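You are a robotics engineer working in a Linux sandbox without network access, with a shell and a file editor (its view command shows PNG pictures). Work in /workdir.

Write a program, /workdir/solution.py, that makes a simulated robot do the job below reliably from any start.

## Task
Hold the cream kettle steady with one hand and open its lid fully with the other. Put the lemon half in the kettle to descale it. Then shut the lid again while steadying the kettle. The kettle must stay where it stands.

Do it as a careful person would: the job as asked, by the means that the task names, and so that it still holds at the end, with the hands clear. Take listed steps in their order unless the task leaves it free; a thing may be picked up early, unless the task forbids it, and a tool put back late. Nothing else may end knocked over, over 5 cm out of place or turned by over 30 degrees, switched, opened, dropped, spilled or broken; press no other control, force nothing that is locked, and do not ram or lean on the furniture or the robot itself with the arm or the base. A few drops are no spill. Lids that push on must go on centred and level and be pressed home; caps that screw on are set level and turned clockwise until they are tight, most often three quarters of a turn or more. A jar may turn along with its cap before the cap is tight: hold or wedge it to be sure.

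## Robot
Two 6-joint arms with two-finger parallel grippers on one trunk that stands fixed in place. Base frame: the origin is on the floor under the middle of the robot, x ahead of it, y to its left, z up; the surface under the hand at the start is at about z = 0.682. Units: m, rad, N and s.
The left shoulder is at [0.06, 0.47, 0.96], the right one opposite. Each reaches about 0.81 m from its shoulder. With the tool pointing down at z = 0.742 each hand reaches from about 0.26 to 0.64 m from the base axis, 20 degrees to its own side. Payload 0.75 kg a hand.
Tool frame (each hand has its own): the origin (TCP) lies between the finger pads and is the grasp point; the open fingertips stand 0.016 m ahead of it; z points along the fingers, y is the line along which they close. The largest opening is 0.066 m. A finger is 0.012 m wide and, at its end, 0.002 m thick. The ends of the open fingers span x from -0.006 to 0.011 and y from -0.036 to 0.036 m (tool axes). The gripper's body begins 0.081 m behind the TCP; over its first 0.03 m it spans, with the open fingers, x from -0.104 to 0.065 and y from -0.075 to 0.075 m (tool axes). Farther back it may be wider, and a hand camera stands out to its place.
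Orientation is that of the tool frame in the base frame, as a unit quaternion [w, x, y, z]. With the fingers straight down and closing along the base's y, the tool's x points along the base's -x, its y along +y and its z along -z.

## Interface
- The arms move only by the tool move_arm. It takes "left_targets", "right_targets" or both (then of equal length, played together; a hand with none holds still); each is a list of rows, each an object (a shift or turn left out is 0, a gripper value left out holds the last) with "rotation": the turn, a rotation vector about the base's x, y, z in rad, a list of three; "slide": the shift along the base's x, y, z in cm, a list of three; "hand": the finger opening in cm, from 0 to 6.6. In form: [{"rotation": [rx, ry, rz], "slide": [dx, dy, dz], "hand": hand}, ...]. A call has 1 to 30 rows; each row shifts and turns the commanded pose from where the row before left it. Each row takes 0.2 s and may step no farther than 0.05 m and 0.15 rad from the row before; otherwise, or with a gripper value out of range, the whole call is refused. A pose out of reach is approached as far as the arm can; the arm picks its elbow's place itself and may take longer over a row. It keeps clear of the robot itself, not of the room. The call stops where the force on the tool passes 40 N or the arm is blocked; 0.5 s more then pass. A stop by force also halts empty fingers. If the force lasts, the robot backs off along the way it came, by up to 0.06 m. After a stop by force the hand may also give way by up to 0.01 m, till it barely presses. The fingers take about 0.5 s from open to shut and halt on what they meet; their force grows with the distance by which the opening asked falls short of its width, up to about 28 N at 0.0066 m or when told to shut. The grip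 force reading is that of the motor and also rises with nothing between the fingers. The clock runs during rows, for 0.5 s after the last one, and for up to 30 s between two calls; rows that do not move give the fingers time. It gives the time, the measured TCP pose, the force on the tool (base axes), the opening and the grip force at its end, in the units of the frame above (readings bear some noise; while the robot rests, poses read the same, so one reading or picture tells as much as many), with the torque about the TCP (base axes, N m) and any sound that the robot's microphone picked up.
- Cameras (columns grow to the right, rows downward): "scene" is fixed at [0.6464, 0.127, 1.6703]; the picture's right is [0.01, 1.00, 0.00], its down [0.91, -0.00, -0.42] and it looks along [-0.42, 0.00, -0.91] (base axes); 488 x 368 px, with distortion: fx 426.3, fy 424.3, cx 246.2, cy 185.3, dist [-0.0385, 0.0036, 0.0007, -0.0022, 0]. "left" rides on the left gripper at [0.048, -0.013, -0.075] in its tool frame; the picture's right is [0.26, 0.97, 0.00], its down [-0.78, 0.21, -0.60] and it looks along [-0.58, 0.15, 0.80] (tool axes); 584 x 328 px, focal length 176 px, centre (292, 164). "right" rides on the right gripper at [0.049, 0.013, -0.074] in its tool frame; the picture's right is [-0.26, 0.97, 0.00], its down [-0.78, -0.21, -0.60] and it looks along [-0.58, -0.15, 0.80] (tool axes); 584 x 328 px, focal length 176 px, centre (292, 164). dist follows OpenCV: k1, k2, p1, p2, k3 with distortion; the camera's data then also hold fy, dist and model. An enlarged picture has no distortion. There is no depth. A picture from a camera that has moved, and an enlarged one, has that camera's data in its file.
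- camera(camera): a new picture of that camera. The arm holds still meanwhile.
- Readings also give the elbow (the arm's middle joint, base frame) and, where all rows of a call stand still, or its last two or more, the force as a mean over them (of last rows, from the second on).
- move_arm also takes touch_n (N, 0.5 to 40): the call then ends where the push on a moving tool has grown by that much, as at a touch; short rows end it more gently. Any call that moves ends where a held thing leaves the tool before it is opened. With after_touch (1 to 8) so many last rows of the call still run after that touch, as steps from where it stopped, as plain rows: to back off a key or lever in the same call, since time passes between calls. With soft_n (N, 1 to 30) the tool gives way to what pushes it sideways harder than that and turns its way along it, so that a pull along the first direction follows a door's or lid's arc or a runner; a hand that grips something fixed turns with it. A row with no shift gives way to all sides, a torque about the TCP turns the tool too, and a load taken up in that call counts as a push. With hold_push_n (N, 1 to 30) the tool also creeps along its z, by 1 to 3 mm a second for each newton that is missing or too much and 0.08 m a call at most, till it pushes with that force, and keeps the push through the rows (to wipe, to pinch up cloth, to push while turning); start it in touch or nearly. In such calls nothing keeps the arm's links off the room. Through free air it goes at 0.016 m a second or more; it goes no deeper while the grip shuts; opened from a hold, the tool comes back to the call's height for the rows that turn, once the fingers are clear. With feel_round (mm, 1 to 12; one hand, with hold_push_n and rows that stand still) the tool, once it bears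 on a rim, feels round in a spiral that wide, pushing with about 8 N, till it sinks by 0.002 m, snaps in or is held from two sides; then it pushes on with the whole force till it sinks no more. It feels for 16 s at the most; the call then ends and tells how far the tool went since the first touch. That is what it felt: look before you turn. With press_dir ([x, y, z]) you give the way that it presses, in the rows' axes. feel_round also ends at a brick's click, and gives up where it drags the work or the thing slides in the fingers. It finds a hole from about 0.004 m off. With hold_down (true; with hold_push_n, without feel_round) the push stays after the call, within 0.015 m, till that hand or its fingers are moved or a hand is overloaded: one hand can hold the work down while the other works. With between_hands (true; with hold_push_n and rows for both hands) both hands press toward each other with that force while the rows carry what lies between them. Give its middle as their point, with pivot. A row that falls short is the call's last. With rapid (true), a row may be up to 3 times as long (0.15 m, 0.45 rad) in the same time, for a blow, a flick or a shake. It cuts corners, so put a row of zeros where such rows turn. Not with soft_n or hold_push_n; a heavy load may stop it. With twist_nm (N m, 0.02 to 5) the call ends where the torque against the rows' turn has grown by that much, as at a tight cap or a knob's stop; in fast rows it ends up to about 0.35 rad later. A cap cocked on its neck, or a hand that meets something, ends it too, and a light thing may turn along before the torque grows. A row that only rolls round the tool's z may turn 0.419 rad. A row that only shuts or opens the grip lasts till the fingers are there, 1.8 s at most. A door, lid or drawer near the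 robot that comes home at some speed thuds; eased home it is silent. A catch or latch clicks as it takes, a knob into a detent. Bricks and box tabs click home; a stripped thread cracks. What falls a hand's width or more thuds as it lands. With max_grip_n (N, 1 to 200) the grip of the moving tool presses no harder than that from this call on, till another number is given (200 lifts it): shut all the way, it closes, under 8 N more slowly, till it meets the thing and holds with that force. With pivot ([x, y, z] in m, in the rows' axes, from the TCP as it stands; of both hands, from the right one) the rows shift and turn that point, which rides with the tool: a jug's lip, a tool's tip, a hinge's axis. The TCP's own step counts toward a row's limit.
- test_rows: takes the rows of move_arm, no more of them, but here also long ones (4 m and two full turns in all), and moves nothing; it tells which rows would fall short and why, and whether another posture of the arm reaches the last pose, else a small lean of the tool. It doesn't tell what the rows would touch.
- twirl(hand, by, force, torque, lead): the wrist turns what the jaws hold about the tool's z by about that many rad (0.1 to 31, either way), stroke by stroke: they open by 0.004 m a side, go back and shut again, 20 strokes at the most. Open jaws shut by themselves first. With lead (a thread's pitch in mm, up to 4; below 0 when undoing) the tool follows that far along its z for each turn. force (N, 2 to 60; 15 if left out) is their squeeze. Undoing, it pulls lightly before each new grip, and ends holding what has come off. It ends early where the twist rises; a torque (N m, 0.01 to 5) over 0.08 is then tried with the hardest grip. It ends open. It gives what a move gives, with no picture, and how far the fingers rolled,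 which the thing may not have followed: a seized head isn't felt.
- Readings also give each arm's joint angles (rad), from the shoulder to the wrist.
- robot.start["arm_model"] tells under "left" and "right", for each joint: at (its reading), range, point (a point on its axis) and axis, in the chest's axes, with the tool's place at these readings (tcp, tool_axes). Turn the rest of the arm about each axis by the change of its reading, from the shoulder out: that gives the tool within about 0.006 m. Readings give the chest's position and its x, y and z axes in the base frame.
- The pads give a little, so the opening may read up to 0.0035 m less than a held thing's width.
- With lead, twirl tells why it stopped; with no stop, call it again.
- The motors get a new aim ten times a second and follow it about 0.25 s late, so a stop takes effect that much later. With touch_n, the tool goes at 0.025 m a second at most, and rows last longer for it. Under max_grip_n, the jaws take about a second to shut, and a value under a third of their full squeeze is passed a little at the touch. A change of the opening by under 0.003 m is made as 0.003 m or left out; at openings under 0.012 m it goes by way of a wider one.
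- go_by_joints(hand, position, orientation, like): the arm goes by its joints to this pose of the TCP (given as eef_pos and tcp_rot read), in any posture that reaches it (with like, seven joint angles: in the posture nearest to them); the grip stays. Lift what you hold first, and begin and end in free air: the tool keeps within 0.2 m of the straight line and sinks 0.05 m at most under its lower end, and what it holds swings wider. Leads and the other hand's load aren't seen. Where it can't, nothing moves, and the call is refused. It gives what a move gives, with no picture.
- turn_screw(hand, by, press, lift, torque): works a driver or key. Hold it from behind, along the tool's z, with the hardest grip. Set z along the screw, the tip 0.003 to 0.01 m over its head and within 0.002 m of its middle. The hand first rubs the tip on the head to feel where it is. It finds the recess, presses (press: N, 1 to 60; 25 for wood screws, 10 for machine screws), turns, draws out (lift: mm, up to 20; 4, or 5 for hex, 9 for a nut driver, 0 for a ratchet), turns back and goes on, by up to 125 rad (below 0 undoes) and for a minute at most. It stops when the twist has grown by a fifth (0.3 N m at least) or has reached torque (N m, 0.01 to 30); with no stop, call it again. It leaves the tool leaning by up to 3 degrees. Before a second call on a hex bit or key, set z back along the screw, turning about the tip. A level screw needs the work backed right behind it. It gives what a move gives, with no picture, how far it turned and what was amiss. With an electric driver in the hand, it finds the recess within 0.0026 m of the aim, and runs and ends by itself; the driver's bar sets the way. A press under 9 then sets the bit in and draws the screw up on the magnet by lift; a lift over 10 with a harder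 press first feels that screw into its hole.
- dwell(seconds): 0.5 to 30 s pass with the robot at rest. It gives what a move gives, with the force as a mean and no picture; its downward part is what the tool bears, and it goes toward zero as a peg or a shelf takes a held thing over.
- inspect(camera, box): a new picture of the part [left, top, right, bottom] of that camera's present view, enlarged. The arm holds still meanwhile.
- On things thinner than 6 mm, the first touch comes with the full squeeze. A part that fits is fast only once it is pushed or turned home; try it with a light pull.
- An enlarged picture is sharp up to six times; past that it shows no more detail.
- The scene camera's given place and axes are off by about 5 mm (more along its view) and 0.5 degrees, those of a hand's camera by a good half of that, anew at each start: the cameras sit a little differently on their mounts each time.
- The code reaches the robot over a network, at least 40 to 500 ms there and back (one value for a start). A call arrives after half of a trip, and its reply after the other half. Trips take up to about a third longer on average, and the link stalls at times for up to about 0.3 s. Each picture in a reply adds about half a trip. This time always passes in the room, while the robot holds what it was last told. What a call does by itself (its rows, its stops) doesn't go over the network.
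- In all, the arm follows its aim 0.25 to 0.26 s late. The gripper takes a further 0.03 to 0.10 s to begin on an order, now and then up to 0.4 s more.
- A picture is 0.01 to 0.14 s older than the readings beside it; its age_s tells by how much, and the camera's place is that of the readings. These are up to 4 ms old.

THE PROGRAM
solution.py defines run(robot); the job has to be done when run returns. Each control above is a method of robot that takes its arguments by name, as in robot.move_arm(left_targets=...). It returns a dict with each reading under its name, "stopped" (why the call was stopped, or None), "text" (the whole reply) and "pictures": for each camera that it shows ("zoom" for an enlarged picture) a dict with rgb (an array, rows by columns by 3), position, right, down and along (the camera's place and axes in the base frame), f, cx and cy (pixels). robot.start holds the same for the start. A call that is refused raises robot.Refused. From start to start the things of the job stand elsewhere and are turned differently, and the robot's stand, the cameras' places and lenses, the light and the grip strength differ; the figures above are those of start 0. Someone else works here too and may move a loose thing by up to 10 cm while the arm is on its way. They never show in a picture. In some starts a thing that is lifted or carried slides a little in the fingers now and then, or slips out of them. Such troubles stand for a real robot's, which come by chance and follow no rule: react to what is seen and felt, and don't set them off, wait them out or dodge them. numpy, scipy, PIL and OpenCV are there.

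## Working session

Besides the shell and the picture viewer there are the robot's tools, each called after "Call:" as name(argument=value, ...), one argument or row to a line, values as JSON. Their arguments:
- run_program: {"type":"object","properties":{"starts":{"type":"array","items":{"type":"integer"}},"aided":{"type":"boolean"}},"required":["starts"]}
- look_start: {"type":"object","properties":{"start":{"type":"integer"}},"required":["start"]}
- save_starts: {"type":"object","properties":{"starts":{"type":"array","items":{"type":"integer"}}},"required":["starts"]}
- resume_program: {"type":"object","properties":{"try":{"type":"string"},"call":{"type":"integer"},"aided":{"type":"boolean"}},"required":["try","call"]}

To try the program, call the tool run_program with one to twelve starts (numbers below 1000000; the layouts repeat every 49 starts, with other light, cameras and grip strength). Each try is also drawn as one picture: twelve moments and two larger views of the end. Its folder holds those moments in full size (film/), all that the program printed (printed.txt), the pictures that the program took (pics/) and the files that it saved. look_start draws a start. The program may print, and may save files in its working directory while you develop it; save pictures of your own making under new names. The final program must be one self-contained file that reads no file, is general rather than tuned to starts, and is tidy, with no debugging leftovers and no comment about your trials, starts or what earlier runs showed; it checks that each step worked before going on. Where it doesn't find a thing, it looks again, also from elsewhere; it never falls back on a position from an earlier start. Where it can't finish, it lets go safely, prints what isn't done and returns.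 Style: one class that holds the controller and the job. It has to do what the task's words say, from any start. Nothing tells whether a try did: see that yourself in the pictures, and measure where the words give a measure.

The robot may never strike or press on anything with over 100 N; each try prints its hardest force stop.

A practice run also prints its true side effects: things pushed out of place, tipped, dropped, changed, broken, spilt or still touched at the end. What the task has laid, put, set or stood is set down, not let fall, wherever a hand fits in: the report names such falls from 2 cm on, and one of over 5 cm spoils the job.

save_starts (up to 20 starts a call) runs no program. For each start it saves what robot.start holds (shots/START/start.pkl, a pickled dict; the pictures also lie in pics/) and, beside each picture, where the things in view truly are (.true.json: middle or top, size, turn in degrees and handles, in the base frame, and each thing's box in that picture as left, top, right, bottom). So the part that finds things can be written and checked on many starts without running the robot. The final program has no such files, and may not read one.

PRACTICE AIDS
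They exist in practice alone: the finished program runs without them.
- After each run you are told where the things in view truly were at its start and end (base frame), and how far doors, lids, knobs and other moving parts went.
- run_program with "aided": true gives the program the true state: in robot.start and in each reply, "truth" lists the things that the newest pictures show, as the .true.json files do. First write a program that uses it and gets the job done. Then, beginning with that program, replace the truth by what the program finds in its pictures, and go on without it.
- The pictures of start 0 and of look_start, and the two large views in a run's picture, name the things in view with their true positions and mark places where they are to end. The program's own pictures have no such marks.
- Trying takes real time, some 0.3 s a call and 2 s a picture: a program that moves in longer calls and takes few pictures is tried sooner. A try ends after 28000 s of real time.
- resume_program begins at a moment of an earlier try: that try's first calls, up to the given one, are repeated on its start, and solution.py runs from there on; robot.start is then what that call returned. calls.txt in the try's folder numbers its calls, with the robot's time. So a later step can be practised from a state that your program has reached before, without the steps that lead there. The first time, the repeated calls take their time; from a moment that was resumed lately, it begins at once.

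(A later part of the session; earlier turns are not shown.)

```bash
cd /workdir; sed -n 290,362p src/d_job.py; cat src/e_debug.py
```

```text
        view = self.view(hand)
        self.doubt(SLACK[hand], DRIFT)
        if model is lemon_outline:
            self.doubt(LEMON, [0.002, 0.002] + [0.15 * cut_side_up(self.mean[LEMON])] * 2 + [0.0])
            return self.adopt(fit(self.mean, self.cov, view, model)) or self.adopt(search_lemon(self.mean, self.cov, view))
        if self.adopt(fit(self.mean, self.cov, view, model)):
            return True
        self.doubt(SLACK[hand], 4 * DRIFT)
        self.doubt(KETTLE, [0.005, 0.005, 0.05])
        return self.adopt(fit(self.mean, self.cov, view, model))

    def kettle_view(self):
        return self.close_view(self.at_kettle((np.array([0.02, 0.0, 0.17]), np.eye(3)))[0], 0.19)

    def lid_is_open(self):
        """The mouth is as dark as the lid, so it is the outline of the upright lid that tells."""
        view = self.kettle_view()
        self.doubt(KETTLE, [0.001, 0.001, 0.015])
        upright = fit(*loosened(self.mean, self.cov, LID, OPEN, 0.02), view, kettle_outline)
        if upright.score > 0.27 and upright.lid_weights.size >= 15 and upright.lid_weights.mean() > 0.19:
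            self.adopt(upright)
            self.assume_lid(OPEN)
            return True
        if not self.adopt(fit(*loosened(self.mean, self.cov, LID, min(self.mean[LID], AJAR), 0.02), view, kettle_outline)):
            raise RuntimeError("the lid cannot be seen")
        return False

    def lid_angle(self, hand, guess, spread):
        """Measure the lid's angle with this hand's camera."""
        self.assume_lid(guess, spread)
        self.look(hand)
        return self.mean[LID]

    def search(self, finder):
        """Look for a thing all over the counter; failing that, again with the arms aside and from their cameras."""
        if self.adopt(finder(self.mean, self.cov, self.view("scene"))):
            return True
        for hand in self.hands_in_leaving_order():
            self.park(hand)
            self.set_gap(hand, WIDE)
        return any(self.adopt(finder(self.mean, self.cov, self.view(camera))) for camera in ("scene",) + HANDS)

    def hands_in_leaving_order(self):
        return sorted(HANDS, key=lambda hand: self.plan is not None and hand == self.plan.hold.hand)

    def approach(self, plan, pose, gap, distances, model=kettle_outline):
        """Go to a grip's standoff and close in on `pose`, looking before each step; tells whether the thing stayed."""
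        hand, planned = plan.hand, pose()[0]
        self.back_off(hand)
        standoff = inverse(hand, *backed(*pose(), STANDOFF), np.sign(plan.joints[0, 4]))
        fits = np.abs(standoff - plan.joints[0]).max() < 0.6
        if gap is not None and abs(gap - self.gap[hand]) > 0.002:
            self.set_gap(hand, gap)
        try:
            self.travel(hand, standoff if fits else plan.joints[0])
        except RuntimeError:
            self.failed.append(plan)
            raise
        for step, distance in enumerate(distances):
            seen = self.look(hand, model) or (step > 0 and model is kettle_outline and self.gripped_at)
            if not seen or np.linalg.norm(pose()[0] - planned) > 0.03:
                return False
            self.near.add(hand)
            self.move(hand, *backed(*pose(), distance), within=0.0025 + distance / 10)
        return True

    def approach_kettle(self, plan, pose, gap, distances):
        if not self.approach(plan, lambda: self.at_kettle(pose), gap, distances):
            raise RuntimeError("the %s hand does not see the kettle where it was" % plan.hand)

    # ------------------------------------------------------------ the steps

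    def survey(self):


import time as _t, pickle as _p
np.set_printoptions(precision=3, suppress=True, linewidth=200)
_LOG = open('log.txt', 'w'); _print = print
def print(*a): _print(*a); _print(*a, file=_LOG, flush=True)
class Debug(KettleJob):
    n = 0; depth = 0; last = None; rec = []; ctx = ''; views = []; tr = None
    def log(s, *a): _print('%5.0f' % s.last.get('time', 0), ' ' * s.depth, *a, flush=True, file=_LOG)
    def read(s, reply):
        s.last = reply; st = reply['stopped']
        h = [l for l in reply['text'].splitlines() if l.startswith('heard')]
        if st or h: s.log('!!', (st or '')[:75], h, {k: round(float(np.linalg.norm(reply[k + '_ft_force']))) for k in HANDS})
        try: return KettleJob.read(s, reply)
        finally:
            if hasattr(s, 'gripped_at'): s.rec.append(dict(t=reply.get('time'), aim=dict(s.aim), q=dict(s.joints), f=dict(s.force), st=st, ctx=s.ctx, held=list(s.gripped_at), gap=dict(s.gap), fv={k: (reply[k + '_ft_force'], reply[k + '_wrist_torque']) for k in HANDS}))
    def truth(s, tag=''):
        if 'truth' not in s.robot.start: return
        th = {t['name']: t for t in s.robot.camera(camera='scene')['truth']}; o = tag; s.tr = th
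        if 'kettle' in th: k = th['kettle']; o += ' K %s %s tilt %s' % (k['centre'][:2], k['yaw'], k['tilt'])
        if 'kettle lid' in th: o += ' lid %s' % th['kettle lid']['now']
        if 'lemon half' in th: k = th['lemon half']; o += ' L %s tilt %s' % (k['centre'], k['tilt'])
        s.log('TRUE', o)
    def view(s, camera, picture=None):
        s.v = v = KettleJob.view(s, camera, picture); s.n += 1
        pic = dict(v.picture); pic['rgb'] = cv2.imencode('.png', pic['rgb'])[1]
        s.views.append(dict(n=s.n, camera=camera, picture=pic, joints=dict(s.joints), gaps=dict(s.gap), carrier=s.carrier, mean=s.mean.copy(), cov=s.cov.copy(), truth=s.tr))
        return v
    def adopt(s, f):
        ok = KettleJob.adopt(s, f); v = s.v
        if f.score:
            s.log('see %d %s %.2f n%d s%.0f %s K %s lid %.1f L %s' % (s.n, v.camera, f.score, f.count, f.surprise, ('ok' if ok else 'BAD') + (' lw%.2f' % f.lid_weights.mean() if f.lid_weights.size else ''), f.mean[:3], np.degrees(f.mean[3]), f.mean[4:9]), np.round(f.mean[SLACK[v.camera]] * 1e3) if v.camera != 'scene' else '')
        else: s.log('see %d %s nothing' % (s.n, v.camera))
        im = (255 * (v.picture['rgb'][:, :, ::-1] / 255.) ** .7).astype(np.uint8).copy(); st = f.mean if f.score else s.mean
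        for m, c in ((kettle_outline, (0, 0, 255)), (lemon_outline, (255, 0, 0))) + (((finger_outline, (0, 255, 0)),) if v.camera != 'scene' else ()):
            for u in visible_outline(st, v, m)[1]: cv2.circle(im, (int(u[0] * 16 - 8), int(u[1] * 16 - 8)), 12, c, -1, shift=4)
        cv2.imwrite('v%02d.jpg' % s.n, im)
        return ok
    def move(s, hand, p, t, **k):
        c = s.calls; KettleJob.move(s, hand, p, t, **k)
        s.log('move', hand[0], 'err', np.round((s.tool(hand)[0] - p) * 1e3, 1), 'calls', s.calls - c, 'F%.0f' % s.force[hand], 'strain %.1f' % (1e3 * np.linalg.norm(s.strain(hand))))
    calls = 0
    def drive(s, *a):
        s.calls += 1; s.ctx = ('drive', a[0], a[2] if len(a) > 2 else 0)
        try: return KettleJob.drive(s, *a)
        finally: s.ctx = ''
    def swing_to(s, h, j):
        try: KettleJob.swing_to(s, h, j)
        except s.robot.Refused as e: s.log('!! refused', s.joints[h], j, str(e)[:200]); raise
        s.rec[-1].update(aim=dict(s.aim), ctx=('swing', h, 0))
    def lean(s, hand, f):
        r = KettleJob.lean(s, hand, f)
        s.log('lean', hand[0], np.array(f), 'moved', np.round((forward(hand, s.joints[hand])[0] - forward(hand, s.gripped_at[hand])[0]) @ spin(2, s.mean[2]) * 1e3, 1), 'F%.0f' % s.force[hand], 'gap', s.gap[hand]); return r
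    def set_gap(s, hand, gap, *a):
        KettleJob.set_gap(s, hand, gap, *a); s.log('gap', hand[0], gap, '->', s.gap[hand], s.last[hand + '_grasp_force'])
    def follow(s, hand, p, t, pace=0.008):
        KettleJob.follow(s, hand, p, t, pace)
        if pace != 0.015: s.log('follow', hand[0], 'err', np.round((s.tool(hand)[0] - p.reshape(-1, 3)[-1]) @ spin(2, s.mean[2]) * 1e3, 1), 'F%.0f' % s.force[hand], 'strain', np.round(s.strain(hand) @ spin(2, s.mean[2]) * 1e3, 1)); s.truth()
    def approach(s, plan, *a):
        if not hasattr(plan, 'grip'): s.log('knob', {k: round(float(v), 2) for k, v in s.plan.knob.grip.items()})
        if hasattr(plan, 'grip'): s.log('plan', plan.hand, '%.1f' % plan.cost, {k: round(float(np.degrees(v) if k in ('azimuth', 'elevation', 'pitch', 'skew', 'last_pitch', 'veer', 'roll', 'dip') else v), 3) for k, v in plan.grip.items()})
        return KettleJob.approach(s, plan, *a)
def _wrap(name):
    def f(s, *a):
        s.log('>', name); s.depth += 1
        try: return getattr(KettleJob, name)(s, *a)
        finally: s.depth -= 1; s.truth('after ' + name)
    setattr(Debug, name, f)
for _n in 'hold_kettle grip_knob free_catch get_under_lid lift_with_finger open_lid pick_lemon nudge_lemon shift_lemon drop_lemon lower_with_fingers press_home shut_lid recover'.split(): _wrap(_n)
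def run(robot):
    t = _t.time(); d = Debug(robot)
    try: d.run()
    finally: _p.dump(d.rec, open('rec.pkl', 'wb')); _p.dump(d.views, open('views.pkl', 'wb')); print('real %.0f s, robot %.0f s' % (_t.time() - t, d.last['time']))
```

```bash
cd /workdir; cat src/b_planner.py
```

```text
# ---------------------------------------------------------------- grips

STANDOFF = 0.09
HANDLE_GAP, SPOUT_GAP, KNOB_GAP, DROP_GAP, NUDGE_GAP = 0.044, 0.048, 0.048, 0.06, 0.038
UNDER_LIP = np.array([-0.077, 0.0, 0.179])  # where the hand pinches the spout
UNLATCHED = 0.2
SLOT = np.array([-0.0495, 0.0, 0.1985])  # between the rim and the lid's front edge, behind the spout
ABOVE_SLOT, LET_DOWN = np.array([-0.0555, 0.0, 0.2035]), np.radians(7.0)  # where a fingertip leaves the lid
FORK_AXES = np.stack([Y, Z, X], 1)  # level, pointing at the handle, one finger above the other
FORK_LIDS = np.radians([-2.0, 0.0, 12.0, 24.0, 35.0, 46.0, 65.0, 83.0])
FORK_TURNS = [0.0, 0.0, 0.08, 0.25, 0.4, 0.55, 0.85, 1.0]  # shares of the way from the first pose to the last
FORK_DEPTHS = [0.0, 0.16, 0.2, 0.28, 0.55, 1.0, 1.0, 1.0]
FIRST_LEVER = 0.097  # from the hinge to the fingertip when it has just got under the lid
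SHIFT_WAY = np.array([0.0, 0.33, 0.67, 1.0, 1.0, 1.0, 1.0, 1.0, 1.0, 1.0])  # shares of the way and of the roll
SHIFT_ROLL = np.array([0.0, 0.0, 0.0, 0.0, 0.0, 0.25, 0.5, 0.75, 1.0, 1.0])
SHIFT_LIFT = np.r_[np.full(9, 0.012), 0.0]
SHIFT_ROLL_LIFT = np.array([0.0, 0.0, 0.0, 0.0, 0.008, 0.028, 0.03, 0.028, 0.024, LEMON_RADIUS])
ROLLS, ROCKS = 0.03, 0.05  # how far a lemon set on its edge rolls: to its rest, and at the most
HOLD_BONUS = 2.0  # in the planner's costs, for leaving the hand on the handle


def to_base(kettle, position, turn):
    """Poses in kettle axes as poses in the base frame."""
    yaw = spin(2, kettle[2])
    return position @ yaw.T + [kettle[0], kettle[1], COUNTER], yaw @ turn


def backed(position, turn, distance):
    return position - np.asarray(distance)[..., None] * turn[..., 2], turn


def raised(position, turn, height):
    return position + height * Z, turn


def handle_pose(grip):
    turn = tool_turn(grip["azimuth"], grip["elevation"], grip["flip"], HANDLE_TANGENTS[grip["at"]])
    return backed(HANDLE[grip["at"]], turn @ spin(2, grip["roll"]), grip["shy"])


def spout_pose(grip):
    """The tool beside the spout, one finger above it and one below, its camera facing the kettle."""
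    turn = tool_turn(grip["azimuth"], 0.0, 1, X)
    return backed(UNDER_LIP - PAD_MIDDLE * turn[..., 0], turn, 0.008)


def knob_pose(grip, lid):
    """The tool on the knob; it turns with the lid by the share `follow`, the rest slips in the pads."""
    slip = (1 - grip["follow"]) * grip["sweep"] / 2
    normal = turned(spin(1, slip), Z)
    turn = spin(1, grip["follow"] * lid) @ tool_turn(grip["azimuth"], grip["elevation"], grip["flip"], normal)
    return backed(swung(KNOB - 0.002 * Z, lid) - PAD_MIDDLE * turn[..., 0], turn, 0.005)


def fork_pose(grip, lid, gap=WIDE, tip=None):
    """The tool with its lower fingertip under the lid at this angle, or at the point `tip`."""
    share, depth = np.interp(lid, FORK_LIDS, FORK_TURNS), np.interp(lid, FORK_LIDS, FORK_DEPTHS)
    turn = (spin(1, grip["pitch"] + share * (grip["last_pitch"] - grip["pitch"]))
            @ spin(2, grip["skew"] + share * grip["veer"]) @ spin(0, share * grip["roll"]) @ FORK_AXES)
    if tip is None:
        lever = FIRST_LEVER + depth * (grip["lever"] - FIRST_LEVER)
        tip = swung(np.stack(np.broadcast_arrays(HINGE[0] - lever, 0.0, LID_BOTTOM), -1), lid)
    tip = tip + (0.01 * np.sin(grip["skew"]) * (1 - depth))[..., None] * Y
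    lower = turned(turn, FINGERTIP * Z - np.asarray(gap)[..., None] / 2 * Y)
    turn = turn @ spin(2, (1 - grip["flip"]) * np.pi / 2)
    return tip - lower - PAD_MIDDLE * turn[..., 0], turn


def lemon_pose(grip, lemon):
    """The tool round the lemon's rim, which lies on the counter or, with the cut side up, above it."""
    turn = tool_turn(grip["azimuth"], grip["elevation"], grip["flip"])
    middle = lemon_frame(lemon)[0]
    if cut_side_up(lemon):
        position = middle + 0.003 * turn[..., 2]
    else:
        tip = middle + (0.002 + 0.005 * np.cos(grip["elevation"]))[..., None] * Z
        position = tip + 0.009 * turn[..., 2] * (X + Y) - FINGERTIP * turn[..., 2]
    return position - PAD_MIDDLE * turn[..., 0], turn


def shift_poses(grip, lemon):
    """The tool as it moves the lemon low over the counter and, if the grip says so, rolls it onto its edge."""
    position, turn = lemon_pose(grip, lemon)
    start = lemon_frame(lemon)[0]
    held = turned(np.swapaxes(turn, -1, -2), position - start)
    rolling = grip["roll"] != 0
    centre = np.stack([start[0] + SHIFT_WAY * (grip["x"] - start[0]), start[1] + SHIFT_WAY * (grip["y"] - start[1]),
                       start[2] + SHIFT_LIFT + rolling * SHIFT_ROLL_LIFT], -1)
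    turn = (tool_turn(grip["azimuth"], grip["elevation"] - SHIFT_ROLL * grip["dip"], grip["flip"])
            @ spin(2, SHIFT_ROLL * grip["roll"]))
    return centre + turned(turn, held), turn


def nudge_pose(grip, lemon, share):
    """The tool astride the lemon's top, this share of its way sideways over the counter."""
    position, turn = raised(*lemon_pose(grip, lemon), 0.016)
    return position + np.asarray(share * grip["way"] * grip["flip"])[..., None] * turn[..., 1], turn


def drop_pose(grip, lowered=True):
    """The tool with the lemon in the kettle's mouth or, before it is lowered, clear above the rim."""
    turn = tool_turn(grip["azimuth"], grip["elevation"], grip["flip"]) @ spin(2, grip["roll"])
    height = RIM_TOP + (grip["height"] if lowered else 0.042)
    return backed(np.stack(np.broadcast_arrays(-grip["ahead"], 0.0, height), -1), turn, grip["shy"])


# ---------------------------------------------------------------- planning

def candidates(**axes):
    """Every combination of these values, as columns that broadcast along a track."""
    return {name: values[:, None] for name, values in zip(axes, grid(*axes.values()))}


def only(grips, wanted):
    return {name: column[wanted.ravel()] for name, column in grips.items()}


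def around(step):
    return np.radians(np.arange(0.0, 360.0, step))


def joined(*poses):
    """Poses of all candidates, one after the other along the track."""
    shapes = [np.broadcast_shapes(position.shape[:-1], turn.shape[:-2]) for position, turn in poses]
    return (np.concatenate([np.broadcast_to(p, s + (3,)) for (p, _), s in zip(poses, shapes)], 1),
            np.concatenate([np.broadcast_to(t, s + (3, 3)) for (_, t), s in zip(poses, shapes)], 1))


def rank(hand, grips, track, gaps, lids, kettle, dislike, on_kettle=False, on_counter=False, keep=300):
    """The grips whose track the arm can follow with all but the touching balls clear, best first."""
    stretch = np.linalg.norm(track[0] - TOOL * track[1][..., 2] - SHOULDER[hand], axis=-1).max(1)
    near = np.flatnonzero(stretch < 0.596)
    joints = np.concatenate([inverse(hand, track[0][near], track[1][near], bend) for bend in (1, -1)])
    source = np.tile(near, 2)
    room, bent = limit_room(joints).min(1), np.abs(joints[..., 4]).min(1)
    smooth = np.abs(np.diff(joints, axis=1)).max((1, 2)) < 1.2
    cost = (dislike[source, 0] + shortfall(-stretch[source], -0.51, 0.03) + shortfall(room, 0.45, 0.25)
            + shortfall(-stretch[source], -0.575, 0.006) + shortfall(room, 0.12, 0.03) + shortfall(bent, 0.55, 0.18)
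            + 0.03 * np.abs(joints[:, 0, [3, 5]]).sum(1))
    usable = np.flatnonzero(smooth & (room > 0.03) & (bent > 0.2))
    usable = usable[np.argsort(cost[usable])]
    gaps = np.broadcast_to(gaps, track[0].shape[:2])
    on_kettle = np.broadcast_to(on_kettle, (len(stretch), len(BALLS)))
    plans = []
    while len(usable) and len(plans) < keep:
        batch, usable = usable[:1000], usable[1000:]
        balls = arm_balls(hand, joints[batch], gaps[source[batch]])
        rooms = clearance(balls, kettle, lids, on_kettle[source[batch], None], on_counter).min((1, 2))
        plans += [SimpleNamespace(hand=hand, cost=cost[k] + shortfall(room, 0.012, 0.007), joints=joints[k], balls=swept,
                                  grip={name: column[source[k], 0] for name, column in grips.items()})
                  for k, room, swept in zip(batch, rooms, balls) if room > 0.001]
    return sorted(plans, key=lambda plan: plan.cost)[:keep]


def handle_plans(hand, kettle):
    grips = candidates(at=[6, 8, 10, 13, 16, 19, 22], azimuth=around(7.5),
                       elevation=np.radians([0, 12, 24, 36, 48, 60]), flip=[1, -1],
                       roll=[-0.35, 0.0, 0.35], shy=[-0.003, 0.006])
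    grips = only(grips, np.abs((handle_pose(grips)[1][..., 2] * HANDLE_TANGENTS[grips["at"]]).sum(-1)) < 0.8)
    pose = handle_pose(grips)
    slant = np.abs((pose[1][..., 2] * HANDLE_TANGENTS[grips["at"]]).sum(-1))
    lids = np.r_[0.0, 0.0, np.linspace(0.0, OPEN, 6)]
    track = backed(*pose, np.r_[STANDOFF, 0.04, np.zeros(6)])
    dislike = shortfall(-slant, -0.4, 0.25) + 0.3 * (grips["flip"] < 0) + 3.0 * (grips["roll"] != 0) + 2.0 * (grips["shy"] > 0)
    gaps = np.where(lids > 0.0, 0.034, HANDLE_GAP)
    return rank(hand, grips, to_base(kettle, *joined(track)), gaps, lids, kettle, dislike, BALLS < 2, keep=600)


def spout_plans(hand, kettle):
    grips = candidates(azimuth=np.radians([108, 252]))
    track = backed(*spout_pose(grips), np.r_[STANDOFF, 0.04, 0.0, 0.0])
    gaps = [SPOUT_GAP, SPOUT_GAP, SPOUT_GAP - 0.002, 0.02]
    return rank(hand, grips, to_base(kettle, *joined(track)), gaps, 0.0, kettle, np.zeros((2, 1)), BALLS < 14)


def knob_plans(hand, kettle, sweep):
    """Grips on the knob that take the lid from shut to the angle `sweep`."""
    whole = sweep == OPEN
    grips = candidates(azimuth=around(12), elevation=np.radians([17, 22, 30, 38, 46, 55, 65, 78]),
                       follow=np.linspace(0.0, 1.0, 6 if whole else 1), flip=[1, -1], sweep=[sweep])
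    lids = np.linspace(0.0, sweep, 7 if whole else 2)
    swing = knob_pose(grips, lids)
    track = joined(backed(*knob_pose(grips, lids[:1]), STANDOFF), swing,
                   backed(*knob_pose(grips, lids[-1:]), STANDOFF - 0.02))
    normals = turned(spin(1, lids), Z)
    skew = np.abs((swing[1][..., 1] * normals).sum(-1)).max(1, keepdims=True)
    rise = -(swing[1][..., 2] * normals).sum(-1).max(1, keepdims=True)
    dislike = ((skew / 0.25) ** 2 + shortfall(rise, 0.5, 0.2) + 100 * ((skew > 0.45) | (rise < 0.25))
               + ((1 - grips["follow"]) * sweep) ** 2)
    return rank(hand, grips, to_base(kettle, *track), KNOB_GAP, np.r_[0.0, lids, sweep], kettle, dislike, BALLS < 6)


def hook_hold(grips, lids):
    """How far the upper finger reaches over the lid's edge, and the angle by which the lid can lag behind it."""
    position, turn = fork_pose(grips, lids, grips["gap"])
    tip = position + turned(turn, FINGERTIP * Z + (grips["flip"] * grips["gap"] / 2)[..., None] * Y)
    finger = swung(tip[..., None, :] - np.linspace(0.0, 0.06, 13)[:, None] * turn[..., None, :, 2], -lids[:, None])
    overlap = np.minimum(LID_RADIUS - np.hypot(finger[..., 0], finger[..., 1]), finger[..., 0] - LID_FRONT)
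    angles = (finger[..., 2] - LID_TOP) / np.maximum(HINGE[0] - finger[..., 0], 0.01)
    return overlap[..., 0], np.where(overlap > 0, angles, 1.0).min(-1)


def fork_plans(hand, kettle):
    """Ways to get one finger under the lid's front edge, lift it, and later hook it with the other."""
    toward = in_kettle_axes(kettle, SHOULDER[hand])
    side = -np.sign(toward[1])
    grips = candidates(pitch=np.radians([38, 46, 54]), skew=side * np.radians([-12, 0, 12, 24, 34, 42, 50]),
                       last_pitch=np.radians([15, 30, 42, 54]), veer=side * np.radians([-12, 0, 15]),
                       roll=side * np.radians([0, 30, 60]), lever=[0.042, 0.055], gap=[0.042, 0.05, 0.058, WIDE],
                       flip=[1, -1])
    hooked = FORK_LIDS[-3:]
    overlap, play = hook_hold(grips, hooked)
    overlap, last_play = overlap.min(1, keepdims=True), play[:, :1]
    wanted = (overlap > 0.009) & (play.min(1, keepdims=True) > 0.04) & (last_play < 0.36)
    dislike = ((grips["skew"] / 0.45) ** 2 + ((grips["pitch"] - 0.8) / 0.2) ** 2 + (grips["roll"] / 1.0) ** 2
               + (grips["veer"] / 0.6) ** 2 + shortfall(overlap, 0.02, 0.007) + shortfall(-last_play, -0.25, 0.07))
    grips, dislike = only(grips, wanted), dislike[wanted][:, None]
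    entry = fork_pose(grips, FORK_LIDS[:1], tip=SLOT)
    last = fork_pose(grips, FORK_LIDS[-1:])
    track = joined(backed(*entry, STANDOFF), entry, fork_pose(grips, FORK_LIDS),
                   fork_pose(grips, hooked[::-2], grips["gap"]), fork_pose(grips, hooked[-1:], grips["gap"]),
                   backed(*last, 0.04), backed(*last, STANDOFF))
    lids = np.clip(np.r_[AJAR, AJAR, FORK_LIDS, hooked[::-2], OPEN, OPEN, OPEN], AJAR, OPEN)
    gaps = np.where(np.isin(np.arange(len(lids)) - len(FORK_LIDS), [2, 3]), grips["gap"], WIDE)
    lower_finger = (BALLS < 18) & (BALLS % 2 == (grips["flip"] > 0))
    return rank(hand, grips, to_base(kettle, *track), gaps, lids, kettle, dislike, lower_finger)


def pick_plans(hand, kettle, lemon):
    grips = candidates(azimuth=around(10), elevation=np.radians([44, 50, 57, 65, 75, 85]), flip=[1, -1])
    pose = lemon_pose(grips, lemon)
    track = joined(backed(*pose, STANDOFF), backed(*pose, 0.05), pose, raised(*pose, 0.06))
    askew = pose[1][..., 1] @ lemon_frame(lemon)[1][:, 2]
    dislike = shortfall(grips["elevation"], 1.1, 0.3) + 0.5 * (grips["flip"] < 0) + (askew / 0.25) ** 2
    return rank(hand, grips, track, WIDE, OPEN, kettle, dislike, on_counter=BALLS < 6)


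def drop_plans(hand, kettle):
    grips = candidates(azimuth=around(10), elevation=np.radians([15, 25, 35, 45, 57, 70]), flip=[1, -1],
                       height=[-0.014, 0.0, 0.012, 0.024, 0.034], ahead=[0.008, 0.018], shy=[0.003, 0.012],
                       roll=[-0.5, 0.0, 0.5])
    above = drop_pose(grips, False)
    track = joined(backed(*above, STANDOFF), above, drop_pose(grips))
    dislike = (((grips["height"] + 0.014) / 0.025) ** 2 + 0.5 * (grips["flip"] < 0)
               + 100 * (grips["ahead"] + grips["shy"] - 0.011) + 2 * np.abs(grips["roll"]))
    return rank(hand, grips, to_base(kettle, *track), DROP_GAP, OPEN, kettle, dislike, keep=1000)


def cost_beside(plan, other):
    """A plan's cost while the other arm's balls are there."""
    room = np.inf if other is None else room_between(plan.balls, other).min()
    return plan.cost + shortfall(room, 0.035, 0.015) if room > 0.008 else np.inf


def best_beside(plans, other):
    best, least = None, np.inf
    for plan in plans:
        if plan.cost >= least:
            break
        cost = cost_beside(plan, other)
        if cost < least:
            best, least = plan, cost
    return best, least


def best_carry(picks, drops, other=None):
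    """The cost, pick and drop that go best together: the wrist turns little between them and stays bent."""
    if not picks or not drops:
        return np.inf, None, None
    starts, ends = (np.array([plan.joints[0, 3:] for plan in plans]) for plans in (picks, drops))
    costs = np.add.outer(*([cost_beside(plan, other) for plan in plans] for plans in (picks, drops)))
    costs = np.where(np.outer(starts[:, 1], ends[:, 1]) > 0, costs + 0.4 * cdist(starts, ends), np.inf)
    pick, drop = np.unravel_index(costs.argmin(), costs.shape)
    return costs[pick, drop], picks[pick], drops[drop]


def plan_lid(kettle):
    """Which hand holds the kettle and how the other works the lid; the spout serves where the handle does badly."""
    best = SimpleNamespace(cost=80.0, hold=None)
    ways = {hand: ([knob_plans(hand, kettle, OPEN)], [knob_plans(hand, kettle, UNLATCHED), fork_plans(hand, kettle)])
            for hand in HANDS}
    for hold_plans in (handle_plans, spout_plans):
        if best.cost < 26.0:
            break
        for hold in hold_plans("left", kettle) + hold_plans("right", kettle):
            for way in ways[OTHER[hold.hand]]:
                cost = hold.cost + 4.0 * (len(way) - 1)
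                if not all(way) or cost + sum(plans[0].cost for plans in way) >= best.cost:
                    continue
                chosen, costs = zip(*[best_beside(plans, hold.balls[-1]) for plans in way])
                if cost + sum(costs) < best.cost:
                    best = SimpleNamespace(cost=cost + sum(costs), hold=hold, by_spout=hold_plans is spout_plans,
                                           knob=chosen[0], fork=chosen[1] if len(way) > 1 else None)
    return best if best.hold else None


def lemon_room(kettle, places):
    """The distance from a lemon's middle at these places of the counter to the kettle."""
    points = np.concatenate([places, np.full(places.shape[:-1] + (1,), COUNTER + LEMON_RADIUS)], -1)
    return kettle_distance(in_kettle_axes(kettle, points), OPEN)


def shift_plans(hand, kettle, lemon, corner, places, place_costs, rolling):
    """Ways to leave the lemon, turned over or not, at one of these places and away from the counter's corner."""
    if rolling:
        tilts = dict(elevation=np.radians([44, 48, 53]), dip=np.radians([0, 8, 18]), roll=[np.pi, -np.pi])
    else:
        tilts = dict(elevation=np.radians([35, 45, 57, 70, 82]), dip=[0.0], roll=[0.0])
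    grips = candidates(place=np.arange(len(places)), azimuth=around(15), flip=[1, -1], **tilts)
    heading = rolling * np.stack([np.cos(grips["azimuth"]), np.sin(grips["azimuth"])], -1)
    release = places[grips["place"]] - ROLLS * heading
    grips["x"], grips["y"] = np.moveaxis(release, -1, 0)
    way = lemon[:2] + np.linspace(0.3, 1.0, 4)[:, None] * (release - lemon[:2])
    room = lemon_room(kettle, np.concatenate([way, release + ROCKS * heading], 1)).min(1, keepdims=True)
    margin = (np.minimum(release, release + ROCKS * heading) - corner).min(-1)
    tilt = np.pi - 2 * grips["elevation"] + grips["dip"]
    length = np.linalg.norm(release - lemon[:2], axis=-1)
    dislike = (place_costs[grips["place"]] + 8 * length + shortfall(room, 0.075, 0.025)
               + shortfall(margin, 0.09, 0.025) + rolling * shortfall(tilt, 1.7, 0.2))
    wanted = (margin > 0.035) & (room > 0.038) & (tilt > 1.45 if rolling else length > 0.03)
    grips, dislike = only(grips, wanted), dislike[wanted][:, None]
    poses = shift_poses(grips, lemon)
    first, last = lemon_pose(grips, lemon), (poses[0][:, -1:], poses[1][:, -1:])
    track = joined(backed(*first, STANDOFF), first, poses, backed(*last, STANDOFF))
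    return rank(hand, grips, track, WIDE, OPEN, kettle, dislike, on_counter=BALLS < 10, keep=30)


def nudge_plans(hand, kettle, lemon):
    """Ways to push the lemon out of a place that is too tight for the open fingers, to one that is not."""
    grips = candidates(azimuth=around(10), elevation=np.radians([44, 53, 65]), flip=[1, -1],
                       way=[-0.045, -0.03, 0.03, 0.045])
    first, last = nudge_pose(grips, lemon, 0.0), nudge_pose(grips, lemon, 1.0)
    track = joined(backed(*first, STANDOFF), backed(*first, 0.03), first, last, backed(*last, STANDOFF))
    plans = rank(hand, grips, track, NUDGE_GAP, OPEN, kettle, 0.5 * (grips["flip"] < 0), on_counter=BALLS < 6, keep=60)
    for plan in plans:
        pushed = lemon[:2] + 0.85 * np.subtract(*[nudge_pose(plan.grip, lemon, share)[0][:2] for share in (1.0, 0.0)])
        picks = pick_plans(hand, kettle, np.r_[pushed, lemon[2:]])
        plan.cost += picks[0].cost if picks else np.inf
    return plans


def shunning(plans, failed):
    """The plans, best first, after a surcharge on those that begin like one that has failed."""
    for plan in plans:
        plan.cost += 12.0 * sum(plan.hand == other.hand and np.abs(plan.joints[0] - other.joints[0]).max() < 0.4
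                                for other in failed)
    return sorted(plans, key=lambda plan: plan.cost)


def plan_lemon(kettle, lemon, corner, holder, holder_balls, failed):
    """The next move of the lemon: into the kettle, or first to a place where it lies well for that.

    Lying on its cut side, the lemon can be pinched only by the very fingertips, so it is turned over
    before it is lifted high, wherever there is room for that.
    """
    drops = {hand: shunning(drop_plans(hand, kettle), failed) for hand in HANDS}

    def best_way_in(lying):
        picks = {hand: shunning(pick_plans(hand, kettle, lying), failed) for hand in HANDS}
        options = [best_carry(picks[hand], drops[hand]) + (False,) for hand in HANDS]
        if holder:
            cost, pick, drop = best_carry(picks[OTHER[holder]], drops[OTHER[holder]], holder_balls)
            options.append((cost - HOLD_BONUS, pick, drop, True))
        return min(options, key=lambda option: option[0])

    pinched = not cut_side_up(lemon)
    direct = best_way_in(lemon)
    options = [(direct[0] + 40.0 * pinched,) + direct[1:]]
    if options[0][0] > 8.0:
        places = np.stack(grid(np.arange(corner[0] + 0.05, 0.53, 0.03), np.arange(corner[1] + 0.05, 0.1, 0.03)), 1)
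        places = places[lemon_room(kettle, places) > 0.048]
        costs = 6.0 + np.array([best_way_in(np.r_[place, 0.0, 0.0, 1.0])[0] for place in places])
        costs = np.minimum(costs, (costs + 12.0 + 60.0 * cdist(places, places)).min(1))
        for rolling, surcharge in [(True, 0.0), (False, 45.0)] if pinched else [(False, 0.0)]:
            if min(option[0] for option in options) < surcharge:
                break
            for hand in HANDS:
                for plan in shunning(shift_plans(hand, kettle, lemon, corner, places, costs + surcharge, rolling), failed):
                    options.append((plan.cost, plan, None, False))
                    if holder == OTHER[hand]:
                        options.append((cost_beside(plan, holder_balls) - HOLD_BONUS, plan, None, True))
    if pinched and min(option[0] for option in options) > 60.0:
        options += [(plan.cost + 50.0, plan, None, False)
                    for hand in HANDS for plan in shunning(nudge_plans(hand, kettle, lemon), failed)]
    cost, pick, drop, holding = min(options, key=lambda option: option[0])
    return SimpleNamespace(pick=pick, drop=drop, holding=holding) if np.isfinite(cost) else None
```

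```bash
cd /workdir; cat src/c_vision.py
```

```text
# ---------------------------------------------------------------- outlines

# The estimated state: the kettle's x, y and yaw, the lid's angle, the lemon (see lemon_frame),
# the joints' reading errors and the cameras' mounts.
KETTLE, LID, LEMON = slice(0, 3), 3, slice(4, 9)
SLACK = {"left": slice(9, 15), "right": slice(15, 21)}
MOUNT = {"left": slice(21, 27), "right": slice(27, 33), "scene": slice(33, 39)}
SLACK_SPREAD = np.radians([1.0, 1.0, 1.0, 3.0, 3.0, 3.0])
STATE_SPREAD = np.r_[np.full(9, 1e-4), SLACK_SPREAD, SLACK_SPREAD,
                     np.tile(np.repeat([0.0025, 0.004], 3), 2), np.repeat([0.006, 0.008], 3)]

# Kinds of edge, by how much it counts that the outside is brighter, darker or less yellow.
DARK, CREAM, BRIGHT, EITHER, YELLOW = np.array(
    [[1.0, 0.3, 0.0], [0.7, 1.0, 1.0], [0.0, 1.0, 0.0], [1.0, 1.0, 0.0], [0.0, 0.0, 0.9]])
ON_KETTLE, ON_LID, ON_LEMON, ON_TOOL = range(4)
NOTHING = SimpleNamespace(score=0.0, merit=0.0, count=0)  # a fit that failed

# The edges of the right hand's fingers as its camera sees them, y counted from the pad.
FINGER_EDGES = np.array([[[0.0179, -0.02, -0.028], [0.0094, -0.003, 0.0125]],
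                         [[-0.001, 0.0, 0.0109], [-0.0112, 0.0, -0.0389]],
                         [[0.0094, 0.003, 0.0125], [0.0179, 0.02, -0.028]],
                         [[-0.0063, 0.0, -0.0443], [-0.0018, 0.0, 0.0021]]])


def rings(radii, heights, count=48):
    angles = np.linspace(0.0, 2 * np.pi, count, endpoint=False)
    return np.vstack([np.c_[radius * np.cos(angles), radius * np.sin(angles), np.full(count, height)]
                      for radius, height in zip(radii, heights)])


QUARTER = np.linspace(0.0, np.pi / 2, 7)
BODY_CLOUD = rings(BODY_RADII, BODY_HEIGHTS)
RIM_CLOUD = rings([RIM_RADIUS] * 2, [BODY_HEIGHTS[-1], RIM_TOP])
LID_CLOUD = np.maximum(rings(LID_RADIUS * np.array([1.0, 1.0, 0.94, 0.75, 0.4]),
                             [0.197, 0.199, 0.2015, 0.2038, 0.206]), [LID_FRONT, -1.0, 0.0])
PLUG_CLOUD = np.maximum(rings([0.052], [LID_BOTTOM]), [LID_FRONT + 0.004, -1.0, 0.0])
KNOB_CLOUD = KNOB + rings(KNOB_RADIUS - 0.004 * (1 - np.sin(2 * QUARTER)), 0.004 * np.cos(2 * QUARTER), 24)
LEMON_CLOUD = rings(LEMON_RADIUS * np.cos(QUARTER), LEMON_RADIUS * np.sin(QUARTER), 32)
FLESH_EDGE = rings([0.0228], [-0.0007])
SPOUT_ANGLES = np.linspace(-0.9, 0.9, 25)
SPOUT_RADII = RIM_RADIUS + 0.0209 * np.exp(-np.abs(SPOUT_ANGLES / 0.3027) ** 1.9)
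SPOUT_EDGE = np.c_[-SPOUT_RADII * np.cos(SPOUT_ANGLES), SPOUT_RADII * np.sin(SPOUT_ANGLES), np.full(25, 0.1945)]


def edge(points, tangents, kind, carrier, keep=slice(None)):
    """Outline samples as rows of point, tangent (clockwise in the picture), kind and carrier."""
    return np.c_[points, unit(tangents), np.tile(np.r_[kind, carrier], (len(points), 1))][keep]


def silhouette(cloud, eye, spacing):
    """Points and tangents along the outline of a convex cloud as seen from the eye."""
    along = unit(cloud.mean(0) - eye)
    right = unit(np.cross(along, [0.6, 0.48, 0.64]))
    rays = cloud - eye
    flat = np.c_[rays @ right, rays @ np.cross(along, right)] / np.maximum(rays @ along, 1e-3)[:, None]
    corners = cv2.convexHull(1000 * flat.astype(np.float32), returnPoints=False)[:, 0]
    loop = cloud[np.r_[corners, corners[0]]]
    points = resample(loop, int(np.linalg.norm(np.diff(loop, axis=0), axis=1).sum() / spacing) + 2)[:-1]
    return points, np.roll(points, -1, 0) - np.roll(points, 1, 0)


def behind_kettle(points, eye, lid):
    """Which of these points, in kettle axes, the body or the lid hides from the eye."""
    steps = np.r_[np.arange(0.002, 0.03, 0.004), np.arange(0.03, 0.26, 0.008)]
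    steps = np.minimum(steps, np.linalg.norm(eye - points, axis=1)[:, None])
    probes = points[:, None] + unit(eye - points)[:, None] * steps[..., None]
    height, shut = probes[..., 2], swung(probes, -lid)
    wall = np.interp(height, BODY_HEIGHTS, BODY_RADII) - 0.0025
    in_body = (np.hypot(probes[..., 0], probes[..., 1]) < wall) & (height < RIM_TOP - 0.002)
    in_lid = ((np.hypot(shut[..., 0], shut[..., 1]) < LID_RADIUS - 0.002) & (shut[..., 0] > LID_FRONT + 0.002)
              & (shut[..., 2] > 0.194) & (shut[..., 2] < 0.203))
    return (in_body | in_lid).any(1)


def kettle_outline(state, view):
    eye, lid = in_kettle_axes(state, eye_of(state, view)), state[LID]
    body, tangents = silhouette(BODY_CLOUD, eye, 0.006)
    foot = body[:, 2] < BODY_HEIGHTS[0] + 0.001
    parts = [edge(body, tangents, BRIGHT, ON_KETTLE, foot),
             edge(body, tangents, CREAM, ON_KETTLE, ~foot & (body[:, 2] < 0.175))]
    rim, tangents = silhouette(RIM_CLOUD, eye, 0.005)
    shown = (rim[:, 0] > -0.025) & ((rim[:, 2] < BODY_HEIGHTS[-1] + 0.001) | (lid > 0.3))
    parts += [edge(rim, tangents, EITHER, ON_KETTLE, shown),
              edge(SPOUT_EDGE, np.gradient(SPOUT_EDGE, axis=0), EITHER, ON_KETTLE)]
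    for sense in (1, -1):
        outward = unit(np.cross(sense * HANDLE_TANGENTS, HANDLE - eye))
        parts.append(edge(HANDLE + HANDLE_RADIUS * outward, sense * HANDLE_TANGENTS, DARK, ON_KETTLE))
    cloud = np.vstack([LID_CLOUD, PLUG_CLOUD]) if lid > 0.3 else LID_CLOUD
    brim, tangents = silhouette(cloud, swung(eye, -lid), 0.005)
    parts += [edge(brim, tangents, DARK, ON_LID, (brim[:, 0] > LID_FRONT + 0.002) | (lid > 0.3)),
              edge(*silhouette(KNOB_CLOUD, swung(eye, -lid), 0.003), EITHER, ON_LID)]
    outline = np.vstack(parts)
    points = np.where(outline[:, 9:] == ON_LID, swung(outline[:, :3], lid), outline[:, :3])
    return outline[~behind_kettle(points, eye, lid)]


def lemon_outline(state, view):
    eye, (place, turn) = eye_of(state, view), lemon_frame(state[LEMON])
    seen_from = (eye - place) @ turn
    resolved = view.picture["f"] / np.linalg.norm(seen_from) > 750
    flesh_shown = np.full(len(FLESH_EDGE), resolved and unit(seen_from)[2] < -0.3)
    outline = np.vstack([edge(*silhouette(LEMON_CLOUD, seen_from, 0.003), YELLOW, ON_LEMON),
                         edge(FLESH_EDGE, np.cross(FLESH_EDGE, Z), YELLOW, ON_LEMON, flesh_shown)])
    points = in_kettle_axes(state, outline[:, :3] @ turn.T + place)
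    return outline[~behind_kettle(points, in_kettle_axes(state, eye), state[LID])]


def finger_outline(state, view):
    mirror = -SIDE[view.camera]
    ends = (FINGER_EDGES + np.array([-1, -1, 1, 1])[:, None, None] * view.gap / 2 * Y) * [1.0, mirror, 1.0]
    return np.vstack([edge(np.linspace(start, end, 14), np.tile(mirror * (end - start), (14, 1)), DARK, ON_TOOL)
                      for start, end in ends])


# ---------------------------------------------------------------- pictures

def camera_error(state, view):
    """The turn and shift that take the camera from where it is reported to where it is."""
    mount, given = state[MOUNT[view.camera]], np.asarray(view.picture["position"])
    turn = Rotation.from_rotvec(mount[3:]).as_matrix()
    if view.camera == "scene":
        return turn, given + mount[:3] - turn @ given
    (read_at, true_at), (read, true) = forward(
        view.camera, np.array([view.joints, view.joints + state[SLACK[view.camera]]]))[:2]
    turn = true @ turn @ read.T
    return turn, true_at + true @ (read.T @ (given - read_at) + mount[:3]) - turn @ given


def eye_of(state, view):
    turn, shift = camera_error(state, view)
    return turn @ view.picture["position"] + shift


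def placed(state, view, points, carriers):
    """Outline points in the base frame."""
    if carriers[0] == ON_TOOL:
        position, turn = forward(view.camera, view.joints + state[SLACK[view.camera]])[:2]
        return points @ turn.T + position
    if carriers[0] == ON_LEMON:
        place, turn = lemon_frame(state[LEMON])
        return points @ turn.T + place
    points = np.where(carriers[:, None] == ON_LID, swung(points, state[LID]), points)
    return points @ spin(2, state[2]).T + [state[0], state[1], COUNTER]


def camera_axes(picture):
    return np.array([picture["right"], picture["down"], picture["along"]], float)


def pixels(state, view, points):
    """Where points of the base frame appear in the picture."""
    picture = view.picture
    turn, shift = camera_error(state, view)
    local = ((points - shift) @ turn - picture["position"]) @ camera_axes(picture).T
    x, y = np.moveaxis(local[..., :2] / np.maximum(local[..., 2:], 1e-4), -1, 0)
    k1, k2, p1, p2, k3 = picture.get("dist", np.zeros(5))
    square = np.minimum(x * x + y * y, 1.0)
    gain = 1 + square * (k1 + square * (k2 + square * k3))
    x, y = x * gain + 2 * p1 * x * y + p2 * (square + 2 * x * x), y * gain + 2 * p2 * x * y + p1 * (square + 2 * y * y)
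    return np.stack([picture["cx"] + picture["f"] * x, picture["cy"] + picture.get("fy", picture["f"]) * y], -1)


def sample(image, spots):
    spots = (np.clip(spots, -10.0, 1e4) - 0.5).astype(np.float32)
    return cv2.remap(image, spots[..., 0], spots[..., 1], cv2.INTER_LINEAR, borderValue=0)


def channels(view, blur):
    """Brightness and yellowness on a logarithmic scale."""
    logs = np.log(cv2.GaussianBlur(view.picture["rgb"].astype(np.float32), (0, 0), blur) + 12)
    return np.dstack([logs.mean(2), 1.5 * (logs[..., :2].mean(2) - logs[..., 2])])


def gradients(view, blur):
    image = channels(view, blur) * np.float32(np.sqrt(blur) / 8)
    return np.dstack([cv2.Sobel(image, cv2.CV_32F, 1, 0), cv2.Sobel(image, cv2.CV_32F, 0, 1)])


def edge_strength(slopes, spots, normals, kinds):
    """How much the picture looks like the expected edge; one row of spots for each normal."""
    slope = sample(slopes, spots)
    right, down = normals[:, None, :1], normals[:, None, 1:]
    outward = slope[..., :2] * right + slope[..., 2:] * down
    oblique = 1.5 * np.abs(slope[..., :2] * down - slope[..., 2:] * right)
    brighter, darker, paler = kinds.T[..., None]
    light = np.maximum(brighter * outward[..., 0], -darker * outward[..., 0]) - oblique[..., 0]
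    return np.maximum(light, 0.0) + paler * np.maximum(-outward[..., 1] - oblique[..., 1], 0.0)


def certainty(strength):
    return (strength / (strength + 0.03)) ** 2


def visible_outline(state, view, model):
    """The samples of a model's outline that the picture shows, their pixels and their normals."""
    outline = model(state, view)
    if len(outline) == 0:
        return outline, np.zeros((0, 2)), np.zeros((0, 2))
    points = placed(state, view, outline[:, :3], outline[:, 9])
    spots = pixels(state, view, points)
    ahead = pixels(state, view, placed(state, view, outline[:, :3] + 1e-4 * outline[:, 3:6], outline[:, 9]))
    shown = ((spots > 4) & (spots < np.array(view.picture["rgb"].shape[1::-1]) - 4)).all(1)
    if model is not finger_outline:
        eye = eye_of(state, view)
        centres, radii = view.obstacles(state)
        rays, reach = unit(points - eye), np.linalg.norm(points - eye, axis=1)
        along = np.clip(rays @ (centres - eye).T, 0.0, reach[:, None])
        missed = np.linalg.norm(eye + along[..., None] * rays[:, None] - centres, axis=2)
        shown &= (missed > radii + 0.003).all(1)
    return outline[shown], spots[shown], unit(ahead - spots)[shown, ::-1] * [1.0, -1.0]


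def pixel_slopes(state, view, outline, directions):
    """How the outline's pixels move along each of these directions of the state."""
    def spots(moved):
        return pixels(moved, view, placed(moved, view, outline[:, :3], outline[:, 9]))
    here = spots(state)
    return np.stack([spots(state + 1e-3 * direction) - here for direction in directions.T], -1) / 1e-3


def nearest_edges(slopes, spots, normals, kinds, spread):
    """For each sample, the offset along its normal to the likeliest edge, and that edge's weight."""
    offsets = np.arange(-np.ceil(2.5 * spread) - 1, np.ceil(2.5 * spread) + 1.1, 0.5)
    strength = edge_strength(slopes, spots[:, None] + normals[:, None] * offsets[:, None], normals, kinds)
    before, here, after = strength[:, :-2], strength[:, 1:-1], strength[:, 2:]
    weights = certainty(here) * ((here >= before) & (here > after)) * np.exp(-0.5 * (offsets[1:-1] / spread) ** 2)
    between = 0.25 * (before - after) / np.minimum(before - 2 * here + after, -1e-9)
    best = np.arange(len(spots)), weights.argmax(1)
    return (offsets[1:-1] + np.clip(between, -0.3, 0.3))[best], weights[best]


def refine(mean, root, view, model, slopes, step, spreads):
    """Pull the outline onto the picture's edges; the state is mean + root @ step."""
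    for index, spread in enumerate(spreads):
        state = mean + root @ step
        outline, spots, normals = visible_outline(state, view, model)
        if len(outline) < 16:
            return NOTHING
        moves = pixel_slopes(state, view, outline, root)
        design, first = (moves * normals[..., None]).sum(1), step
        for _ in range(3):
            offsets, weights = nearest_edges(slopes, spots + moves @ (step - first), normals, outline[:, 6:9], spread)
            trust = weights * min(1.0, 40 / (weights.sum() + 1e-9)) / (spreads[-1] * spread)
            information = design.T @ (design * trust[:, None]) + np.eye(len(step))
            step = step + np.linalg.solve(information, design.T @ (trust * offsets) - step)
    return SimpleNamespace(mean=mean + root @ step, cov=root @ np.linalg.solve(information, root.T),
                           score=weights.mean(), count=len(weights), surprise=step @ step,
                           lid_weights=weights[outline[:, 9] == ON_LID],
                           merit=weights.mean() * np.exp(-0.004 * step @ step))


def fit(mean, cov, view, model):
    """The state that best lays a model's outline on the picture, with its covariance and a score."""
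    outline, spots, normals = visible_outline(mean, view, model)
    if len(outline) < 16:
        return NOTHING
    root = np.linalg.cholesky(cov)
    moves = pixel_slopes(mean, view, outline, root)
    sizes, modes = np.linalg.svd((moves * normals[..., None]).sum(1), full_matrices=False)[1:]
    blur = np.clip(sizes[0] / np.sqrt(len(outline)) / 4, 1.0, 4.0)
    guesses = np.random.default_rng(0).normal(size=(4000, 6)) * 1.3
    guesses = (guesses * (sizes[:6] > blur * np.sqrt(len(outline)) / 2)) @ modes[:6]
    shifted = spots[:, None] + np.swapaxes(moves @ guesses.T, 1, 2)
    merits = certainty(edge_strength(gradients(view, blur), shifted, normals, outline[:, 6:9])).mean(0)
    merits *= np.exp(-0.01 * (guesses ** 2).sum(1))
    slopes, fits = gradients(view, 1.0), []
    while len(fits) < 4 and merits.max() > 0:
        best = merits.argmax()
        fits.append(refine(mean, root, view, model, slopes, guesses[best], (2 * blur, 1 + blur, 1.6, 1.2)))
        merits[np.abs(shifted - shifted[:, best, None]).mean((0, 2)) < 2 * blur] = 0.0
    return max(fits, key=lambda found: found.merit, default=NOTHING)


def loosened(mean, cov, part, value, spread):
    """The belief with one part of the state replaced by a rough guess."""
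    mean, cov = mean.copy(), cov.copy()
    mean[part] = value
    indices = np.atleast_1d(np.arange(len(mean))[part])
    cov[indices], cov[:, indices] = 0.0, 0.0
    cov[indices, indices] = np.square(spread)
    return mean, cov


def peaks(values, places, count, apart):
    """The places of the highest values, each at least this far from those before it."""
    values, found = values.copy(), []
    while len(found) < count and values.max(initial=0.0) > 0:
        found.append(places[values.argmax()])
        values[np.linalg.norm(places - found[-1], axis=1) < apart] = 0.0
    return found


COUNTER_GRID = np.stack(grid(np.arange(0.2, 0.72, 0.005), np.arange(-0.45, 0.45, 0.005)), 1)


def ring_spots(mean, view, radius, height):
    """The pixels of a level circle round each place of the counter's grid, one row for each angle."""
    ring = rings([radius], [COUNTER + height], 20)
    return pixels(mean, view, ring[:, None] + np.pad(COUNTER_GRID, ((0, 0), (0, 1))))


def search_kettle(mean, cov, view):
    """Find the kettle anywhere on the counter: first a dark disc at its height, then the yaw."""
    light = channels(view, 1.5)[..., 0]
    inside, outside = (ring_spots(mean, view, radius, HINGE[2]) for radius in (0.047, 0.068))
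    contrast = np.clip(sample(light, outside) - sample(light, inside), -0.3, 0.6).mean(0)
    contrast *= (sample(light, inside) > 0).mean(0) > 0.7
    slopes, guesses = gradients(view, 2.0), []
    nudges = np.stack(grid([-3.0, 0.0, 3.0], [-3.0, 0.0, 3.0]), 1)
    for place in peaks(contrast, COUNTER_GRID, 6, 0.03) + [mean[:2]]:
        for yaw in around(10):
            guess = np.r_[place, yaw, mean[3:]]
            outline, spots, normals = visible_outline(guess, view, kettle_outline)
            if len(outline) > 60:
                strength = edge_strength(slopes, spots[:, None] + nudges, normals, outline[:, 6:9])
                guesses.append((certainty(strength).mean(0).max(), *guess[KETTLE]))
    guesses = np.array(guesses).reshape(-1, 4)
    fits = [fit(*loosened(mean, cov, KETTLE, guess, [0.008, 0.008, 0.15]), view, kettle_outline)
            for guess in peaks(guesses[:, 0], guesses[:, 1:], 4, 0.3)]
    return max(fits, key=lambda found: found.merit, default=NOTHING)


def search_lemon(mean, cov, view):
    """Find the lemon anywhere on the free counter as a yellow spot of its size; its cut side is paler than its peel."""
    yellow = channels(view, 1.0)[..., 1]
    inside, outside = (sample(yellow, ring_spots(mean, view, radius, 0.016)) for radius in (0.012, 0.038))
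    contrast = np.percentile(inside, 30, axis=0) - np.maximum(np.percentile(outside, 70, axis=0), 0.0)
    contrast *= room_distance(np.insert(COUNTER_GRID, 2, COUNTER + LEMON_RADIUS, axis=1)) > 0
    best = contrast.argmax()
    if contrast[best] < 0.35:
        return NOTHING
    spot = (contrast > 0.6 * contrast[best]) & (np.linalg.norm(COUNTER_GRID - COUNTER_GRID[best], axis=1) < 0.03)
    pale = np.median(inside[:, spot]) - np.median(outside[:, spot]) < 1.15

    def fitted(lean, spread):
        guess = np.r_[COUNTER_GRID[spot].mean(0), lean]
        return fit(*loosened(mean, cov, LEMON, guess, [0.008, 0.008, spread, spread, 1e-4]), view, lemon_outline)

    on_face = NOTHING if pale else fitted([0.0, 0.0, 0.0], 1e-4)
    if on_face.score > 0.55:
        return on_face
    on_peel = max((fitted(lean, 0.15) for lean in np.r_[[Z], rings([0.45], [1.0], 6)]), key=lambda found: found.merit)
    return on_peel if 0.75 * on_peel.merit > on_face.merit else on_face


def counter_corner(mean, view):
    """The x of the counter's front edge and the y of its right one: the innermost long, straight lines."""
    image, corner = channels(view, 0.8), []
    for order, across, along in ((1, np.arange(0.2, 0.345, 0.002), np.arange(-0.17, 0.33, 0.004)),
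                                 (-1, np.arange(-0.37, -0.17, 0.002), np.arange(0.34, 0.6, 0.004))):
        strip = np.stack(np.meshgrid(across, along, indexing="ij")[::order], -1)
        strip = sample(image, pixels(mean, view, np.insert(strip, 2, COUNTER, axis=-1)))
        steps = np.linalg.norm(strip[4:] - strip[:-4], axis=-1) * (strip[4:, :, 0] * strip[:-4, :, 0] > 0)
        strength = np.median(steps, axis=1)
        lines = across[2:-2][strength > max(0.7 * strength.max(), 0.08)]
        corner.append(lines.max() if len(lines) else across[-1])
    return np.array(corner)
```

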